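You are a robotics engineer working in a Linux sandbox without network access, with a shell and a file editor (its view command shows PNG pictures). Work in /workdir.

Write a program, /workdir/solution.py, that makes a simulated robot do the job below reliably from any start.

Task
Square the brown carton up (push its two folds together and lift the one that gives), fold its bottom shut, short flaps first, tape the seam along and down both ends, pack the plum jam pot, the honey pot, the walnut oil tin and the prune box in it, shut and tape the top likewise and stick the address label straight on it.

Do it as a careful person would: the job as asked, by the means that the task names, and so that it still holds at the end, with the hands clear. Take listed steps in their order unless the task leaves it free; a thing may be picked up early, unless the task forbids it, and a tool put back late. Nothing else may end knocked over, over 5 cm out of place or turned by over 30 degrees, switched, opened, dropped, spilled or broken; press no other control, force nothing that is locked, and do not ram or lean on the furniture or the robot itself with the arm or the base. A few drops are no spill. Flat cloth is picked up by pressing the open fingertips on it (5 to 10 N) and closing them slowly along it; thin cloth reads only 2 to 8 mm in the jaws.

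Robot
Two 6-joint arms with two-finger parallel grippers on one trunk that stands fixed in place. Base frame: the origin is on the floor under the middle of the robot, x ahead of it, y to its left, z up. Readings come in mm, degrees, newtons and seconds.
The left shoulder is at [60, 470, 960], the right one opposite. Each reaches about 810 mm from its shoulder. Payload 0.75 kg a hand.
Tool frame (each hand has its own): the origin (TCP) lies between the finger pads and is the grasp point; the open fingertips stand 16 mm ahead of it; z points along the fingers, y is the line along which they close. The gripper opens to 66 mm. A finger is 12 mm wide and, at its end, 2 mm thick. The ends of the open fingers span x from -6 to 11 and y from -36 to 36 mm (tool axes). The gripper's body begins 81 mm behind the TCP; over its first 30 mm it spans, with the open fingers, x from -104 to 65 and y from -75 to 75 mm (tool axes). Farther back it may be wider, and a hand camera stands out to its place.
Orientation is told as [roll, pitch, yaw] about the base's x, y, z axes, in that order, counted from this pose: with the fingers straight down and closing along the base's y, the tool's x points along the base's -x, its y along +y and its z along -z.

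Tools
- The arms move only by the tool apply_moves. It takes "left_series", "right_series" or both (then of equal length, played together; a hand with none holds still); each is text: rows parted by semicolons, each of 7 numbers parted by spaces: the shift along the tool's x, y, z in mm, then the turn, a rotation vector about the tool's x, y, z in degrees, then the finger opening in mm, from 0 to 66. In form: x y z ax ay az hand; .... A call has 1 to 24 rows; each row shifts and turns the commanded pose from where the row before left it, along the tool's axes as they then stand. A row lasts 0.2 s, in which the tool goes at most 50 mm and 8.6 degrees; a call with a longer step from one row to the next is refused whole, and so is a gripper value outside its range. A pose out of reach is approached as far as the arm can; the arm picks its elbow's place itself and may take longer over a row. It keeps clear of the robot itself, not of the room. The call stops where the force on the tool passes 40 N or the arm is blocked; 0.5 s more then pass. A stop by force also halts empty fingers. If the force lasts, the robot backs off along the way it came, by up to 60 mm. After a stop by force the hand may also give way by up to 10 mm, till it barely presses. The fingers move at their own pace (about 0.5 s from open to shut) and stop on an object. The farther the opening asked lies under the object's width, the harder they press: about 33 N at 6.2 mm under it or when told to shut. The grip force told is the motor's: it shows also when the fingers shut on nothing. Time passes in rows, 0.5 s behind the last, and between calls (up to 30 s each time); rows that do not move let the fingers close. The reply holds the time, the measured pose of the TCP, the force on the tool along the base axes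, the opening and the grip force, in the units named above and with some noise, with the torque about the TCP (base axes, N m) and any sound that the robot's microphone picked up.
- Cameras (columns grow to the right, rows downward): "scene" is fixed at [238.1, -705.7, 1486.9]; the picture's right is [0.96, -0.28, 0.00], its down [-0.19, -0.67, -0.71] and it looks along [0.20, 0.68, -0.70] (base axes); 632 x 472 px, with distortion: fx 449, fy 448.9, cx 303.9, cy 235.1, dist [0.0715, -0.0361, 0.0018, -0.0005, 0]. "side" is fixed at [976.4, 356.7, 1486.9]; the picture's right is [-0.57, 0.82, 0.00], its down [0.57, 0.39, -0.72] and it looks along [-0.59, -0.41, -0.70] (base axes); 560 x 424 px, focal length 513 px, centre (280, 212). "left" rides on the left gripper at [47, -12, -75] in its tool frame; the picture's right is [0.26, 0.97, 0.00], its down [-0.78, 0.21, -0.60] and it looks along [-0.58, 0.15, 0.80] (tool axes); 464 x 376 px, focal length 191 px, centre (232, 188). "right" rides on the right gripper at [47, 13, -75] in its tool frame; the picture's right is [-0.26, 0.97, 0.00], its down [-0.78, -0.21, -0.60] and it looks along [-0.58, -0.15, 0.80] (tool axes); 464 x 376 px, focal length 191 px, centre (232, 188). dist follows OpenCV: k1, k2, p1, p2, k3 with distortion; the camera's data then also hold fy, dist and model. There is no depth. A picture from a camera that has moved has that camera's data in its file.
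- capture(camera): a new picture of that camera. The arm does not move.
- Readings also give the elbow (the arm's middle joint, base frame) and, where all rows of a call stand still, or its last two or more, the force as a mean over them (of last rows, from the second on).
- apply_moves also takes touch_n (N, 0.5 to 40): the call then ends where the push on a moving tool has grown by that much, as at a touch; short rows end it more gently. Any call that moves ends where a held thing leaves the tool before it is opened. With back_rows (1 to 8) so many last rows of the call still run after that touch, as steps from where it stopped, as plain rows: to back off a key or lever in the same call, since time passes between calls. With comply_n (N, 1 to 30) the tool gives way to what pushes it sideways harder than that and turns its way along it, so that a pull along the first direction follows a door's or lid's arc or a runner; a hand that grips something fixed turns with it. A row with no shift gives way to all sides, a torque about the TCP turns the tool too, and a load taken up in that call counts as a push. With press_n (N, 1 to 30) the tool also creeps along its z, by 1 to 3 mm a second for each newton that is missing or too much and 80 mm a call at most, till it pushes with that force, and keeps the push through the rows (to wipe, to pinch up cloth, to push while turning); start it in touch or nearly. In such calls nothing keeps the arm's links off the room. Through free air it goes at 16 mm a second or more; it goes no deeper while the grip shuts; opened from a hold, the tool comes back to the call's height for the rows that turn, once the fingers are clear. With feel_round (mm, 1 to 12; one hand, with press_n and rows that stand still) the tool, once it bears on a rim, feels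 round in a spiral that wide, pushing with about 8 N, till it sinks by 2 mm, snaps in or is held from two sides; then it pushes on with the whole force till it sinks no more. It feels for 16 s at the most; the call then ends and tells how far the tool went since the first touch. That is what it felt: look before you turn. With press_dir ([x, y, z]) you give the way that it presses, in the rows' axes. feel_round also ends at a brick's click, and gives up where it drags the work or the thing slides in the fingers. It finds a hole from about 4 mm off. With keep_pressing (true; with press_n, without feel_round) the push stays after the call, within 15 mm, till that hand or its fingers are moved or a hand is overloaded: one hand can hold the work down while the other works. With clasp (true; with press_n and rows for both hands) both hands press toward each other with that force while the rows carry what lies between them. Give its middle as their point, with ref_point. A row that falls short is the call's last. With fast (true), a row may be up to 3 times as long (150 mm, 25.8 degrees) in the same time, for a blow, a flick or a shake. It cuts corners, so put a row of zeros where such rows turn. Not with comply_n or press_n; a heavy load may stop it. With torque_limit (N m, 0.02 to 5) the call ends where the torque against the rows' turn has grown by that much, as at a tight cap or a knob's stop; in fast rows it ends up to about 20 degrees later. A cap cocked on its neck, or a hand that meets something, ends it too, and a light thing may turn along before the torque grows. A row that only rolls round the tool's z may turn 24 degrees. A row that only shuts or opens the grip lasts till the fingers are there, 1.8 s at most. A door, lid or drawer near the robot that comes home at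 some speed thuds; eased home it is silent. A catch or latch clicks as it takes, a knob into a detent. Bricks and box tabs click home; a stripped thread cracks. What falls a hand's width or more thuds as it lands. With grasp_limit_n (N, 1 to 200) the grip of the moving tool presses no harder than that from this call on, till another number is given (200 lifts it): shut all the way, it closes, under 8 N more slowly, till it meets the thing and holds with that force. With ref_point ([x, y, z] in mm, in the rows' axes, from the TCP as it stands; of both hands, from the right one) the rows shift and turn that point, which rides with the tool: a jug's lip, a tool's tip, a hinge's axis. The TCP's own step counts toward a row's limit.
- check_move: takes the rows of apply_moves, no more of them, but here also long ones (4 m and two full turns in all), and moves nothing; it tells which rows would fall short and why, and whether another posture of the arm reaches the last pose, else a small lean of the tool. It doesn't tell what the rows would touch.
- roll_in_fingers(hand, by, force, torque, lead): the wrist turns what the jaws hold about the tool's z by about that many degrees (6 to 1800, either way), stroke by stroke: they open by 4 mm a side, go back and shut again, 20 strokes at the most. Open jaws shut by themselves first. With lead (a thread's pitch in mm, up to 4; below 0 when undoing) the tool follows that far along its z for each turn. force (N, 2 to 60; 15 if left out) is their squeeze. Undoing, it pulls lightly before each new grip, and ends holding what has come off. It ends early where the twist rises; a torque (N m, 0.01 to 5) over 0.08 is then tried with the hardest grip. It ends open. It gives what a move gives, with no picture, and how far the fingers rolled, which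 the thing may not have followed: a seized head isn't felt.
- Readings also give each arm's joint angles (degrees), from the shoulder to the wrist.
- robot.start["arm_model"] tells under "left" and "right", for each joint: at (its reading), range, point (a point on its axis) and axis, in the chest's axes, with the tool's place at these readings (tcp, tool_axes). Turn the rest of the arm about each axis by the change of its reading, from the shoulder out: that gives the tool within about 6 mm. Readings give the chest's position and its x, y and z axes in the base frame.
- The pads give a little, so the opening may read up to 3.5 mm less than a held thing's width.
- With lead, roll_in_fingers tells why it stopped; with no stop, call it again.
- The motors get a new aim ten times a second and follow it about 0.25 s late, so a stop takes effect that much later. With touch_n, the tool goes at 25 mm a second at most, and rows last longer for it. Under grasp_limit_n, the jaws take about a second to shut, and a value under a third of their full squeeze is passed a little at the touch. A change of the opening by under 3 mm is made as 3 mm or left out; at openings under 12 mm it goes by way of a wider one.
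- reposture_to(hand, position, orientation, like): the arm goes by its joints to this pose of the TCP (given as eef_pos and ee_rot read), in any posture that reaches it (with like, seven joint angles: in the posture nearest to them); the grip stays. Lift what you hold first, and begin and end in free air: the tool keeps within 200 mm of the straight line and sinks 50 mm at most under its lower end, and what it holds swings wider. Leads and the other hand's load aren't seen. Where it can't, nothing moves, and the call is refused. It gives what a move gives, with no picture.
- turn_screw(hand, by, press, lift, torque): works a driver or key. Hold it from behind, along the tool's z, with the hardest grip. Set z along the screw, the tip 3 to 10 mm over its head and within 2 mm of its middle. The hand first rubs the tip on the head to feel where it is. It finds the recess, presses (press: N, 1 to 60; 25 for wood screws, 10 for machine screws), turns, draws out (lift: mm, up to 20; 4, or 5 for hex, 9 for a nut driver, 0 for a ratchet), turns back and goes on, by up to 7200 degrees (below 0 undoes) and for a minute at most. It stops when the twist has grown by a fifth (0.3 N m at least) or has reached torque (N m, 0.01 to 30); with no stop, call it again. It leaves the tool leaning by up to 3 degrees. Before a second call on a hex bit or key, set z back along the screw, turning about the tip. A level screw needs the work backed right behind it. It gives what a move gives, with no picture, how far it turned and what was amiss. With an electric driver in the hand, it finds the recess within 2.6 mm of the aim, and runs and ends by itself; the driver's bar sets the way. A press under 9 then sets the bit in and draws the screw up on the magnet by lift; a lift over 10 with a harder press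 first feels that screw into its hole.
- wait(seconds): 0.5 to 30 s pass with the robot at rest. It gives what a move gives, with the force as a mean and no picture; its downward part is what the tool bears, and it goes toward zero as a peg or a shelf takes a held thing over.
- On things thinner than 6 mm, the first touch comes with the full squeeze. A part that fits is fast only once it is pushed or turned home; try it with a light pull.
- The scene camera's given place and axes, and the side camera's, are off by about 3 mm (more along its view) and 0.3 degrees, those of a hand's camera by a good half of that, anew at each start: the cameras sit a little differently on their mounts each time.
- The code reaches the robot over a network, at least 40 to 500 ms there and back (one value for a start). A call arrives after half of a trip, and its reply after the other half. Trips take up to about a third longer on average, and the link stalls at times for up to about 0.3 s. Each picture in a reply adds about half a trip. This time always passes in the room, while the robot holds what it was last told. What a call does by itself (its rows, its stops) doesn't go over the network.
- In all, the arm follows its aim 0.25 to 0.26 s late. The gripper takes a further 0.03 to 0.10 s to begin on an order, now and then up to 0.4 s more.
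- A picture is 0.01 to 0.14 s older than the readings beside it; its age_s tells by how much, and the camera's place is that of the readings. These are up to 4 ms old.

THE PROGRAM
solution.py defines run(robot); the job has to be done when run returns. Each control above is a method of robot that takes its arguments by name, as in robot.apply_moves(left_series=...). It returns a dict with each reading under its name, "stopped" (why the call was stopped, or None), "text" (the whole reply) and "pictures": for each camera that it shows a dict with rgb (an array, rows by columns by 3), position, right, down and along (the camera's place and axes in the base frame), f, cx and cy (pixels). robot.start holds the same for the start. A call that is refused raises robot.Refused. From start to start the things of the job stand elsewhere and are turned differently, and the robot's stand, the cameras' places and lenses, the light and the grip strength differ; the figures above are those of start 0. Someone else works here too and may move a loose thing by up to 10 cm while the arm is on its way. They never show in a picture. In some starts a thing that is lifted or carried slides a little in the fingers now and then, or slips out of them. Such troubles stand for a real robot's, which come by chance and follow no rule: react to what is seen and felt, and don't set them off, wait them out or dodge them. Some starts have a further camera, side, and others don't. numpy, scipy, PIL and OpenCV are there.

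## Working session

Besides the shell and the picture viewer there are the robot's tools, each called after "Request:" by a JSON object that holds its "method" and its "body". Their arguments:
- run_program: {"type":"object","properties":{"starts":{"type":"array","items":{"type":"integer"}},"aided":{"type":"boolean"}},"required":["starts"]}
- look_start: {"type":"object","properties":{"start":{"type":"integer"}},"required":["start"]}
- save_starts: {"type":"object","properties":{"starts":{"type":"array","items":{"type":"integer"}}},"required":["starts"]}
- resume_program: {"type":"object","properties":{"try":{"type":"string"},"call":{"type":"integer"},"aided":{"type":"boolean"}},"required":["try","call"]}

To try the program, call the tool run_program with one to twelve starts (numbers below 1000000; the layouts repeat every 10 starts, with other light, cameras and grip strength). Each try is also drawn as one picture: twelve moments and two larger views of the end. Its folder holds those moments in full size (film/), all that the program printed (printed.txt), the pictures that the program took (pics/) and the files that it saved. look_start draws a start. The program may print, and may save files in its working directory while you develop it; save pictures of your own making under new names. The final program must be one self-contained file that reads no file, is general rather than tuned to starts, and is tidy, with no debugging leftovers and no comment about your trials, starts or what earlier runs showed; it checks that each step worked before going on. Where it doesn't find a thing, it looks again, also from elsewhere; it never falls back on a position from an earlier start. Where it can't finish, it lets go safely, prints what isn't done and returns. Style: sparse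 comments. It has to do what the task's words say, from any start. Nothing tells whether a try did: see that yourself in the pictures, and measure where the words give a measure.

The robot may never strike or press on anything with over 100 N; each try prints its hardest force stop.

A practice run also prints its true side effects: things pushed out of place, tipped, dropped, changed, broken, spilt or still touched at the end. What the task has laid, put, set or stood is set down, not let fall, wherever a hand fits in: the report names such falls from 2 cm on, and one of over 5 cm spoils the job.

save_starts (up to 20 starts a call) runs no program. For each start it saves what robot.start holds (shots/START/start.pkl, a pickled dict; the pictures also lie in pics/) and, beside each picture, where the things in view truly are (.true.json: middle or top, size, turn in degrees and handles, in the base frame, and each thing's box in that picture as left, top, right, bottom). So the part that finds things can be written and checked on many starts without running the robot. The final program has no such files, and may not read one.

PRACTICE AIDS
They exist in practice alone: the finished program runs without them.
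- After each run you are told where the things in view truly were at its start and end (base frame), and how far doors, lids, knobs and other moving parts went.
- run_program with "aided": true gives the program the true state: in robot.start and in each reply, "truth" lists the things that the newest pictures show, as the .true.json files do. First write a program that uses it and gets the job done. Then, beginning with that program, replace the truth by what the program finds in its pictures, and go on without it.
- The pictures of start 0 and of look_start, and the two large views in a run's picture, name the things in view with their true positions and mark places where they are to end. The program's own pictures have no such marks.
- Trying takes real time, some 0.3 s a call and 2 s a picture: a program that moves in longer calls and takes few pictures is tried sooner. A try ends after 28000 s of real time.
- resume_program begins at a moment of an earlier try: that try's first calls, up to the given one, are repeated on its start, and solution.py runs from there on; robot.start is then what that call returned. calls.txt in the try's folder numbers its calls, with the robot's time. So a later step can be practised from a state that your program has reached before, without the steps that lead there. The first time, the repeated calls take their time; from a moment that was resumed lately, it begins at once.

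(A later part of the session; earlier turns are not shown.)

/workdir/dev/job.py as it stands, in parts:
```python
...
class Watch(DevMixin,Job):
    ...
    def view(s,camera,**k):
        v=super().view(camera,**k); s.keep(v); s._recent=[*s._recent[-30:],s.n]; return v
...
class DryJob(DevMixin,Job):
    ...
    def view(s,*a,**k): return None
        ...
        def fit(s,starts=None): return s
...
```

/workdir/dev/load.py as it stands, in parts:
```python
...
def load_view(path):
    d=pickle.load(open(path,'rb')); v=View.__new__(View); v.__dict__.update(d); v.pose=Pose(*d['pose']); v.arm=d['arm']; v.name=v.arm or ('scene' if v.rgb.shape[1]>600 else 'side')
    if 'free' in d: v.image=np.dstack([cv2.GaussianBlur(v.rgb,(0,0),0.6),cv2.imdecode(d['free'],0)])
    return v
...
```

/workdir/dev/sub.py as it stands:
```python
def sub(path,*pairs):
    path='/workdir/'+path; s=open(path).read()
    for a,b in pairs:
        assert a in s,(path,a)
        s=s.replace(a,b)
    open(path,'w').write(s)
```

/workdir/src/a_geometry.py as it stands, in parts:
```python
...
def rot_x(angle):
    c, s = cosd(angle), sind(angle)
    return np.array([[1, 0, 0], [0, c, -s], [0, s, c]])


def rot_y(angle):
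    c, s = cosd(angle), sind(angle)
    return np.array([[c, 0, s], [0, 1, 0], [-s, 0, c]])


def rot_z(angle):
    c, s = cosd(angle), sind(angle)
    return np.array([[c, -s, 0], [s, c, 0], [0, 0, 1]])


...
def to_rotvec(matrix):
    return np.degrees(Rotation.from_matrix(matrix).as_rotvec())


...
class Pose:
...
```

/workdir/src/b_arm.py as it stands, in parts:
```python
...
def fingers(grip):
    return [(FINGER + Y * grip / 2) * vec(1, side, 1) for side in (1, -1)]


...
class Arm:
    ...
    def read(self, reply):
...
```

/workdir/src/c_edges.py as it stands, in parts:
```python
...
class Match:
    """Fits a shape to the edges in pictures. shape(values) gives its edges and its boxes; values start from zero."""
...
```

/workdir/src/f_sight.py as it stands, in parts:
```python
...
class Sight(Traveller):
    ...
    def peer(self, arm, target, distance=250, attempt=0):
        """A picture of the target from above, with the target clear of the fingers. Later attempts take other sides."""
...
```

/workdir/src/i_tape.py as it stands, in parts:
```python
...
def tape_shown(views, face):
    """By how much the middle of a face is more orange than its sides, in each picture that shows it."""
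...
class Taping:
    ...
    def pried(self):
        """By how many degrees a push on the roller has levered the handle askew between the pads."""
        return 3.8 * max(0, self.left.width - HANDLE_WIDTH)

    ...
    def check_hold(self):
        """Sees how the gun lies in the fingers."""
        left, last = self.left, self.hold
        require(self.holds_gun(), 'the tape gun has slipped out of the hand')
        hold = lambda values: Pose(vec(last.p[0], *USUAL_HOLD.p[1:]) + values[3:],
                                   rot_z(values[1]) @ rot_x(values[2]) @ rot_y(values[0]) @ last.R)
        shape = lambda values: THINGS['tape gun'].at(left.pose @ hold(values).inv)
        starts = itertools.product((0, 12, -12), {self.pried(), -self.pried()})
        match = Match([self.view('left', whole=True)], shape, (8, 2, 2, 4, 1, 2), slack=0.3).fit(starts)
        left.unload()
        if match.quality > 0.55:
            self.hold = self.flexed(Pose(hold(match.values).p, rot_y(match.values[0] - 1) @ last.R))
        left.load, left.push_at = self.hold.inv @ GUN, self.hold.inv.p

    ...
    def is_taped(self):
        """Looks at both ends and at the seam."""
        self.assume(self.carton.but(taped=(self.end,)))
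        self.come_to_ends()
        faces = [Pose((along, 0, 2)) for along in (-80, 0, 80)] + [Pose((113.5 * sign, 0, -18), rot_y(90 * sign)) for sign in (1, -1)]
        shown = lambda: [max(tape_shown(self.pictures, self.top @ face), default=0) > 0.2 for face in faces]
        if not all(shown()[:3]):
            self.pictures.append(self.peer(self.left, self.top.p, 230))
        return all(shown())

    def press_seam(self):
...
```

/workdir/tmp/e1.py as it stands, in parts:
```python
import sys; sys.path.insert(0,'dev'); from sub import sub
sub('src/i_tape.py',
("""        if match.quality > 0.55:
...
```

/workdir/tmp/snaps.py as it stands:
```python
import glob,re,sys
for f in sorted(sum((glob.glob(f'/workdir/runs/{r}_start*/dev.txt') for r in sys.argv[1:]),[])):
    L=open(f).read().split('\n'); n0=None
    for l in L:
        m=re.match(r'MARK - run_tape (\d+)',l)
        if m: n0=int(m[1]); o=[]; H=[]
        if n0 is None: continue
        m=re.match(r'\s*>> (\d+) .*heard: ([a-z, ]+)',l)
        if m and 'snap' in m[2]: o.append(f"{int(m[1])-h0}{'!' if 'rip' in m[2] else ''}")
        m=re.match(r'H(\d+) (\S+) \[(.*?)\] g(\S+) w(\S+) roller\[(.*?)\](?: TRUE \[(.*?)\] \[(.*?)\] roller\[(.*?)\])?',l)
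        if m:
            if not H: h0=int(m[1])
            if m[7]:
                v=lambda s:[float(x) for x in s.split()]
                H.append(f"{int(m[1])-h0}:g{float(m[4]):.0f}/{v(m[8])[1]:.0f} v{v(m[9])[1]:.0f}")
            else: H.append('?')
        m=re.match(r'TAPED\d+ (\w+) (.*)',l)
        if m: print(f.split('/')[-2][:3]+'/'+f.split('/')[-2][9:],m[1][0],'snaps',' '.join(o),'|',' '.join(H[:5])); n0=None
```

View /workdir/tmp/a.png

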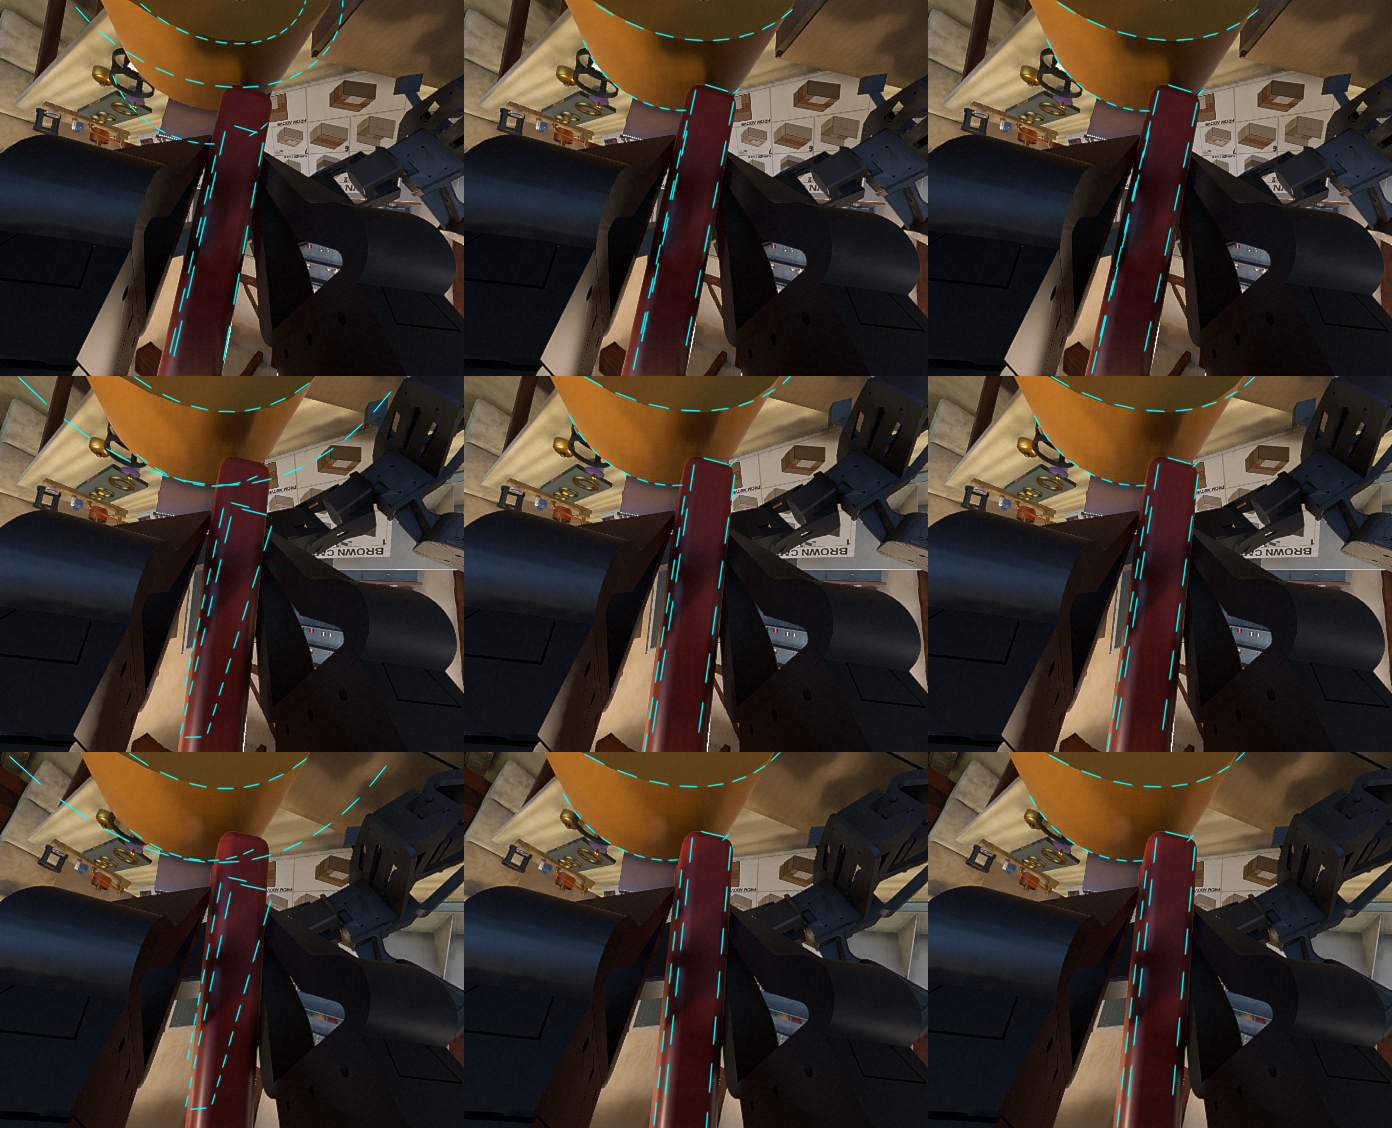

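```bash
cd /workdir && cat > tmp/hfit2.py <<'EOF'
exec(open('/workdir/dev/load.py').read())
import re
from multiprocessing import Pool
def cases():
    o=[]
    for f in sorted(_g.glob('runs/091_start*/dev.txt')+_g.glob('runs/08[6-9]_start*/dev.txt')):
        run=f.split('/')[1]
        for l in open(f):
            m=re.match(r'H(\d+) (\S+) \[(.*?)\] g(\S+) w(\S+) roller\[(.*?)\](?: TRUE \[(.*?)\] \[(.*?)\] roller\[(.*?)\])?',l)
            if not(m and m[7]): continue
            v=lambda s:np.array([float(x) for x in s.split()]); n=int(m[1])
            for k in range(n,n-3,-1):
                p=f'runs/{run}/v{k:04d}.pkl'
                if os.path.exists(p) and pickle.load(open(p,'rb'))['arm']=='left': o.append((p,v(m[7]),v(m[8])[1],float(m[5]),m[2])); break
    return o
def one(v,last,tool,starts,spread,base):
    hold = lambda values: Pose(vec(last.p[0], *base) + values[3:], rot_z(values[1]) @ rot_x(values[2]) @ rot_y(values[0]) @ last.R)
    shape = lambda values: THINGS['tape gun'].at(tool @ hold(values).inv)
    m=Match([v], shape, spread, slack=0.3).fit(starts); h=hold(m.values); return (*h.p,to_rotvec(h.R@rot_z(180))[1],m.quality,m.score,m.support)
def work(a):
    i,(p,tp,tg,w,wh)=a; r=np.random.default_rng(i)
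    v=load_view(p); d=pickle.load(open(p,'rb')); tool=Pose(*d['tools'][0][:2]); pr=3.8*max(0,w-21.8)
    slide=r.choice([0,0,6,12,18,25]); dz=r.choice([0,0,0,7]); dg=r.normal()*7
    last=Pose((tp[0]-slide,33.5,2),rot_y(tg+dg)@rot_z(180)); base=(33.5,2+dz)
    res={}
    for x in (0,10,20):
        for z in (0,-8):
            res[x,z]=one(v,last,tool,[(g,q,0,x,0,z) for g in (0,12,-12) for q in {pr,-pr}],(8,2,2,4,1,2),base)
    res['all']=one(v,last,tool,[(g,q,0,x) for g in (0,12,-12) for q in {pr,-pr} for x in (0,10,20)],(8,2,2,4,1,2),base)
    return p,tp,tg,slide,dz,wh,res
if __name__=='__main__':
    C=cases(); print(len(C)); t=time.time()
    R=Pool(2).map(work,list(enumerate(C))); pickle.dump(R,open('tmp/hfit2.pkl','wb')); print(time.time()-t)
EOF
OMP_NUM_THREADS=1 python tmp/hfit2.py; cat > tmp/hfit3.py <<'EOF'
import pickle,numpy as np
np.set_printoptions(precision=1,suppress=True,linewidth=200)
R=pickle.load(open('/workdir/tmp/hfit2.pkl','rb'))
def ev(name,pick,show=False):
    bad={}
    for p,tp,tg,slide,dz,wh,res in R:
        r=pick(res); e=np.r_[np.array(r[:3])-tp,r[3]-tg]; b=abs(e[0])>7 or abs(e[3])>7 or abs(e[2])>8
        bad.setdefault((slide,dz),[]).append(b)
        if b and show: print('   ',p,wh,slide,dz,e,np.array(r[4:])*[100,1,1])
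    print(name,{k:f'{sum(v)}/{len(v)}' for k,v in sorted((tuple(map(int,k)),v) for k,v in bad.items())},sum(map(sum,bad.values())))
ev('now',lambda r:r[0,0]); ev('all',lambda r:r['all'])
xs=[(x,0) for x in (0,10,20)]; xz=[(x,z) for x in (0,10,20) for z in (0,-8)]
for nm,K in (('x',xs),('xz',xz)):
    ev(nm+' score',lambda r:max((r[k] for k in K),key=lambda r:r[5]))
    ev(nm+' qual',lambda r:max((r[k] for k in K),key=lambda r:r[4]),nm=='xz')
    ev(nm+' s*q',lambda r:max((r[k] for k in K),key=lambda r:r[4]*r[5]))
EOF
python tmp/hfit3.py
```

```text
248
80.82743811607361
now {(0, 0): '0/51', (0, 7): '4/18', (6, 0): '0/27', (6, 7): '2/13', (12, 0): '9/31', (12, 7): '13/15', (18, 0): '30/32', (18, 7): '14/14', (25, 0): '31/31', (25, 7): '16/16'} 119
all {(0, 0): '1/51', (0, 7): '4/18', (6, 0): '0/27', (6, 7): '6/13', (12, 0): '0/31', (12, 7): '5/15', (18, 0): '0/32', (18, 7): '4/14', (25, 0): '0/31', (25, 7): '6/16'} 26
x score {(0, 0): '0/51', (0, 7): '4/18', (6, 0): '0/27', (6, 7): '2/13', (12, 0): '0/31', (12, 7): '4/15', (18, 0): '0/32', (18, 7): '4/14', (25, 0): '0/31', (25, 7): '1/16'} 15
x qual {(0, 0): '0/51', (0, 7): '3/18', (6, 0): '0/27', (6, 7): '0/13', (12, 0): '0/31', (12, 7): '2/15', (18, 0): '0/32', (18, 7): '2/14', (25, 0): '0/31', (25, 7): '3/16'} 10
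x s*q {(0, 0): '0/51', (0, 7): '4/18', (6, 0): '0/27', (6, 7): '2/13', (12, 0): '0/31', (12, 7): '2/15', (18, 0): '0/32', (18, 7): '3/14', (25, 0): '0/31', (25, 7): '1/16'} 12
xz score {(0, 0): '0/51', (0, 7): '0/18', (6, 0): '0/27', (6, 7): '1/13', (12, 0): '0/31', (12, 7): '0/15', (18, 0): '0/32', (18, 7): '0/14', (25, 0): '0/31', (25, 7): '0/16'} 1
    runs/086_start48/v0370.pkl tape_near_end:91 25 0 [ -6.3   0.1 -13.9  17.4] [60.6  7.7 24.8]
xz qual {(0, 0): '0/51', (0, 7): '0/18', (6, 0): '0/27', (6, 7): '0/13', (12, 0): '0/31', (12, 7): '0/15', (18, 0): '0/32', (18, 7): '0/14', (25, 0): '1/31', (25, 7): '0/16'} 1
xz s*q {(0, 0): '0/51', (0, 7): '0/18', (6, 0): '0/27', (6, 7): '1/13', (12, 0): '0/31', (12, 7): '0/15', (18, 0): '0/32', (18, 7): '0/14', (25, 0): '0/31', (25, 7): '0/16'} 1
```

```bash
cd /workdir && python - <<'EOF'
import sys; sys.path.insert(0,'dev')
from sub import sub
sub('src/i_tape.py',
('''        """Sees how the gun lies in the fingers."""
''','''        """Sees how the gun lies in the fingers, where it may have turned, or slid along or across its handle."""
'''),
('''        starts = itertools.product((0, 12, -12), {self.pried(), -self.pried()})
        match = Match([self.view('left', whole=True)], shape, (8, 2, 2, 4, 1, 2), slack=0.3).fit(starts)
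''','''        views, turns = [self.view('left', whole=True)], list(itertools.product((0, 12, -12), {self.pried(), -self.pried()}))
        matches = (Match(views, shape, (8, 2, 2, 4, 1, 2), slack=0.3).fit([(*turn, 0, along, 0, across) for turn in turns])
                   for along in (0, 10, 20) for across in (0, -8))
        match = max(matches, key=lambda match: match.score * match.quality)
'''),
('''        shown = lambda: [max(tape_shown(self.pictures, self.top @ face), default=0) > 0.2 for face in faces]
        if not all(shown()[:3]):
            self.pictures.append(self.peer(self.left, self.top.p, 230))
        return all(shown())
''','''        shown = lambda face: max(tape_shown(self.pictures, self.top @ face), default=0) > 0.2
        for face in (faces[1], faces[2], faces[0]):
            if not shown(face):
                self.pictures.append(self.peer(self.left, self.top @ face.p, 230))
        return all(map(shown, faces))
'''))
EOF
for s in 101 102 104 105 106 107 108 109 110 118; do echo "== $s: $(grep -c . runs/091_start$s/dev.txt) lines"; grep -E "FALSE|AGAIN|REVISED|UNSEEN|STOP|MOVED|LOST|FAILED" runs/091_start$s/dev.txt | cut -c1-150; done; python tmp/snaps.py 091 | tail -30
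```

```text
== 101: 220 lines
   MOVED 546 plum jam pot [426.0, 10.0, 947.0] [424.0, 10.0, 775.0] 0
   MOVED 577 honey pot [363.0, 57.0, 948.0] [360.0, 58.0, 774.0] 0
   MOVED 609 walnut oil tin [435.0, 83.0, 946.0] [431.0, 84.0, 777.0] 0
   MOVED 641 prune box [351.0, -21.0, 938.0] [351.0, -22.0, 767.0] 0
   MOVED 906 address label [409.0, 8.0, 931.0] [413.0, 7.0, 845.0] 0
== 102: 221 lines
   MOVED 510 plum jam pot [422.0, 5.0, 945.0] [425.0, 6.0, 774.0] 0
   MOVED 539 honey pot [362.0, 57.0, 947.0] [359.0, 61.0, 774.0] 0
   MOVED 569 walnut oil tin [436.0, 83.0, 948.0] [435.0, 84.0, 777.0] 0
   MOVED 598 prune box [349.0, -19.0, 936.0] [348.0, -20.0, 767.0] 0
   MOVED 841 address label [413.0, 7.0, 929.0] [415.0, 8.0, 845.0] 0
== 104: 220 lines
   MOVED 512 plum jam pot [420.0, 3.0, 946.0] [422.0, 9.0, 775.0] 0
   MOVED 541 honey pot [359.0, 57.0, 947.0] [359.0, 60.0, 774.0] 0
   MOVED 570 walnut oil tin [432.0, 83.0, 948.0] [428.0, 88.0, 777.0] 0
   MOVED 599 prune box [342.0, -21.0, 937.0] [344.0, -20.0, 767.0] 0
   MOVED 840 address label [405.0, 9.0, 933.0] [406.0, 12.0, 845.0] 0
== 105: 222 lines
   MOVED 513 plum jam pot [430.0, 8.0, 946.0] [429.0, 3.0, 774.0] 0
   MOVED 542 honey pot [371.0, 56.0, 945.0] [367.0, 56.0, 774.0] 0
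   MOVED 572 walnut oil tin [442.0, 78.0, 947.0] [444.0, 81.0, 777.0] 0
   MOVED 604 prune box [356.0, -19.0, 936.0] [356.0, -22.0, 767.0] 0
   MOVED 848 address label [417.0, -3.0, 934.0] [421.0, 2.0, 845.0] 0
== 106: 221 lines
   MOVED 551 plum jam pot [430.0, 3.0, 946.0] [428.0, 4.0, 775.0] 0
   MOVED 582 honey pot [369.0, 55.0, 950.0] [370.0, 53.0, 774.0] 0
   MOVED 613 walnut oil tin [441.0, 78.0, 949.0] [437.0, 81.0, 777.0] 0
   MOVED 645 prune box [352.0, -21.0, 941.0] [352.0, -24.0, 767.0] 0
   MOVED 901 address label [423.0, -6.0, 928.0] [420.0, 0.0, 845.0] 0
== 107: 220 lines
   MOVED 512 plum jam pot [432.0, 9.0, 946.0] [432.0, 14.0, 774.0] 0
   MOVED 541 honey pot [366.0, 58.0, 948.0] [365.0, 64.0, 774.0] 0
   MOVED 571 walnut oil tin [439.0, 85.0, 945.0] [436.0, 86.0, 777.0] 0
S578 close_in:146 prune box UNSEEN
   MOVED 612 prune box [355.0, -18.0, 938.0] [351.0, -17.0, 767.0] 0
   MOVED 854 address label [418.0, 7.0, 929.0] [418.0, 11.0, 845.0] 0
== 108: 220 lines
   MOVED 545 plum jam pot [418.0, 9.0, 948.0] [422.0, 10.0, 775.0] 0
   MOVED 576 honey pot [359.0, 57.0, 950.0] [359.0, 59.0, 774.0] 0
   MOVED 607 walnut oil tin [430.0, 84.0, 949.0] [426.0, 89.0, 777.0] 0
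   MOVED 638 prune box [343.0, -20.0, 940.0] [344.0, -18.0, 767.0] 0
   MOVED 895 address label [408.0, 6.0, 929.0] [408.0, 10.0, 845.0] 0
== 109: 220 lines
   MOVED 506 plum jam pot [430.0, 20.0, 947.0] [428.0, 17.0, 775.0] 0
   MOVED 535 honey pot [366.0, 68.0, 945.0] [368.0, 71.0, 774.0] 0
   MOVED 564 walnut oil tin [437.0, 94.0, 944.0] [439.0, 97.0, 777.0] 0
   MOVED 593 prune box [356.0, -7.0, 934.0] [357.0, -7.0, 767.0] 0
   MOVED 833 address label [419.0, 15.0, 931.0] [422.0, 17.0, 845.0] 0
== 110: 231 lines
   MOVED 550 plum jam pot [425.0, 9.0, 943.0] [421.0, 5.0, 774.0] 0
FALSE562 lower_in ['honey pot']
FALSE562 lower_in ['honey pot']
   MOVED 567 honey pot [355.0, 342.0, 771.0] [360.0, 311.0, 771.0] 0
FALSE573 pack ['honey pot']
   MOVED 600 honey pot [366.0, 61.0, 948.0] [364.0, 63.0, 776.0] 4
   MOVED 631 walnut oil tin [439.0, 80.0, 945.0] [437.0, 81.0, 777.0] 0
   MOVED 664 prune box [352.0, -18.0, 937.0] [351.0, -19.0, 767.0] 0
   MOVED 922 address label [413.0, 10.0, 931.0] [416.0, 11.0, 845.0] 0
== 118: 222 lines
   MOVED 552 plum jam pot [420.0, 8.0, 947.0] [418.0, 9.0, 774.0] 0
   MOVED 583 honey pot [357.0, 55.0, 949.0] [357.0, 60.0, 774.0] 0
   MOVED 614 walnut oil tin [430.0, 80.0, 947.0] [426.0, 86.0, 777.0] 0
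   MOVED 645 prune box [346.0, -21.0, 935.0] [345.0, -20.0, 767.0] 0
   MOVED 904 address label [408.0, 4.0, 931.0] [410.0, 7.0, 845.0] 0
091/101 T snaps 56 | 0:g-45/-47 v-23 14:g-45/-46 v-5 22:g-45/-45 v1 38:g-44/-45 v-3 55:g-43/-43 v4
091/101 T snaps 9! 58 | 0:g-44/-41 v-6 16:g-45/-41 v5 24:g-40/-41 v7 40:g-40/-40 v-6 57:g-42/-42 v-5
091/102 T snaps 51 | 0:g-41/-42 v-10 13:g-41/-41 v4 20:g-40/-42 v-4 34:g-40/-41 v-3 50:g-37/-38 v6
091/102 T snaps 49! 52 | 0:g-34/-34 v26 14:g-34/-34 v5 21:g-35/-34 v-0 35:g-34/-35 v-2 51:g-31/-31 v9
091/103 F snaps 56 | 0:g-55/-55 v-46 14:g-54/-54 v4 22:g-54/-54 v-2 38:g-54/-54 v-4 55:g-54/-54 v-0
091/103 F snaps 59 | 0:g-54/-53 v-36 14:g-53/-53 v2 22:g-54/-54 v-8 41:g-53/-53 v-5 58:g-55/-54 v-1
091/103 F snaps 59 | 0:g-53/-53 v-42 14:g-52/-52 v0 22:g-52/-52 v-1 41:g-51/-51 v-4 58:g-50/-50 v5
091/104 T snaps 52 | 0:g-41/-42 v-8 14:g-41/-41 v3 21:g-42/-42 v-4 35:g-40/-41 v-2 51:g-39/-38 v6
091/104 T snaps 52 | 0:g-42/-40 v2 14:g-43/-41 v5 21:g-43/-43 v-2 35:g-42/-42 v-5 51:g-45/-44 v-2
091/105 T snaps 51 | 0:g-35/-34 v21 13:g-35/-35 v-6 20:g-34/-34 v3 34:g-34/-34 v-4 50:g-33/-32 v8
091/105 T snaps 7! 8! 49! 52 | 0:g-39/-38 v3 14:g-39/-37 v8 21:g-38/-38 v0 35:g-38/-38 v-4 51:g-40/-40 v-4
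091/106 T snaps 58 | 0:g-44/-43 v-7 16:g-44/-44 v-4 24:g-44/-44 v2 40:g-43/-44 v3 57:g-42/-42 v9
091/106 T snaps 4! 5! 7! 56 | 0:g-39/-42 v-3 14:g-41/-42 v-7 22:g-40/-41 v2 38:g-39/-40 v-2 55:g-41/-40 v1
091/107 T snaps 51 | 0:g-55/-56 v-51 13:g-56/-55 v4 20:g-56/-55 v-5 34:g-55/-55 v-2 50:g-56/-54 v4
091/107 T snaps 52 | 0:g-58/-59 v-63 14:g-59/-59 v-4 21:g-60/-58 v1 35:g-59/-58 v0 51:g-60/-59 v4
091/108 T snaps 57 | 0:g-28/-27 v48 15:g-27/-26 v9 23:g-27/-27 v-2 39:g-27/-27 v-0 56:g-26/-25 v8
091/108 T snaps 57 | 0:g-41/-40 v11 15:g-41/-41 v8 23:g-42/-42 v-0 39:g-41/-42 v2 56:g-43/-43 v-2
091/109 T snaps 51 | 0:g-36/-36 v12 13:g-35/-34 v8 20:g-35/-35 v0 34:g-34/-35 v-2 50:g-34/-32 v7
091/109 T snaps 51! | 0:g-39/-39 v9 13:g-39/-38 v11 20:g-39/-40 v-3 34:g-38/-39 v1 50:g-41/-40 v-0
091/110 T snaps 58 | 0:g-40/-41 v-3 16:g-40/-41 v-12 24:g-40/-40 v1 40:g-39/-39 v-2 57:g-38/-38 v7
091/110 T snaps 56 | 0:g-42/-41 v6 14:g-41/-42 v2 22:g-42/-41 v-0 38:g-40/-41 v2 55:g-41/-41 v1
091/118 T snaps 57 | 0:g-27/-28 v35 15:g-26/-26 v5 23:g-26/-27 v-4 39:g-27/-26 v-6 56:g-25/-24 v10
091/118 T snaps 7! 8! 53! 57 | 0:g-42/-41 v3 15:g-41/-40 v11 23:g-41/-41 v-1 39:g-42/-41 v-2 56:g-42/-41 v5
```

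```bash
cd /workdir && python tmp/walls.py $(for s in 101 102 104 105 106 107; do echo 091_start$s/0 091_start$s/1; done) && cp tmp/a.png tmp/b.png && python tmp/walls.py $(for s in 108 109 110 118; do echo 091_start$s/0 091_start$s/1; done)
```

```text
(no output)
```

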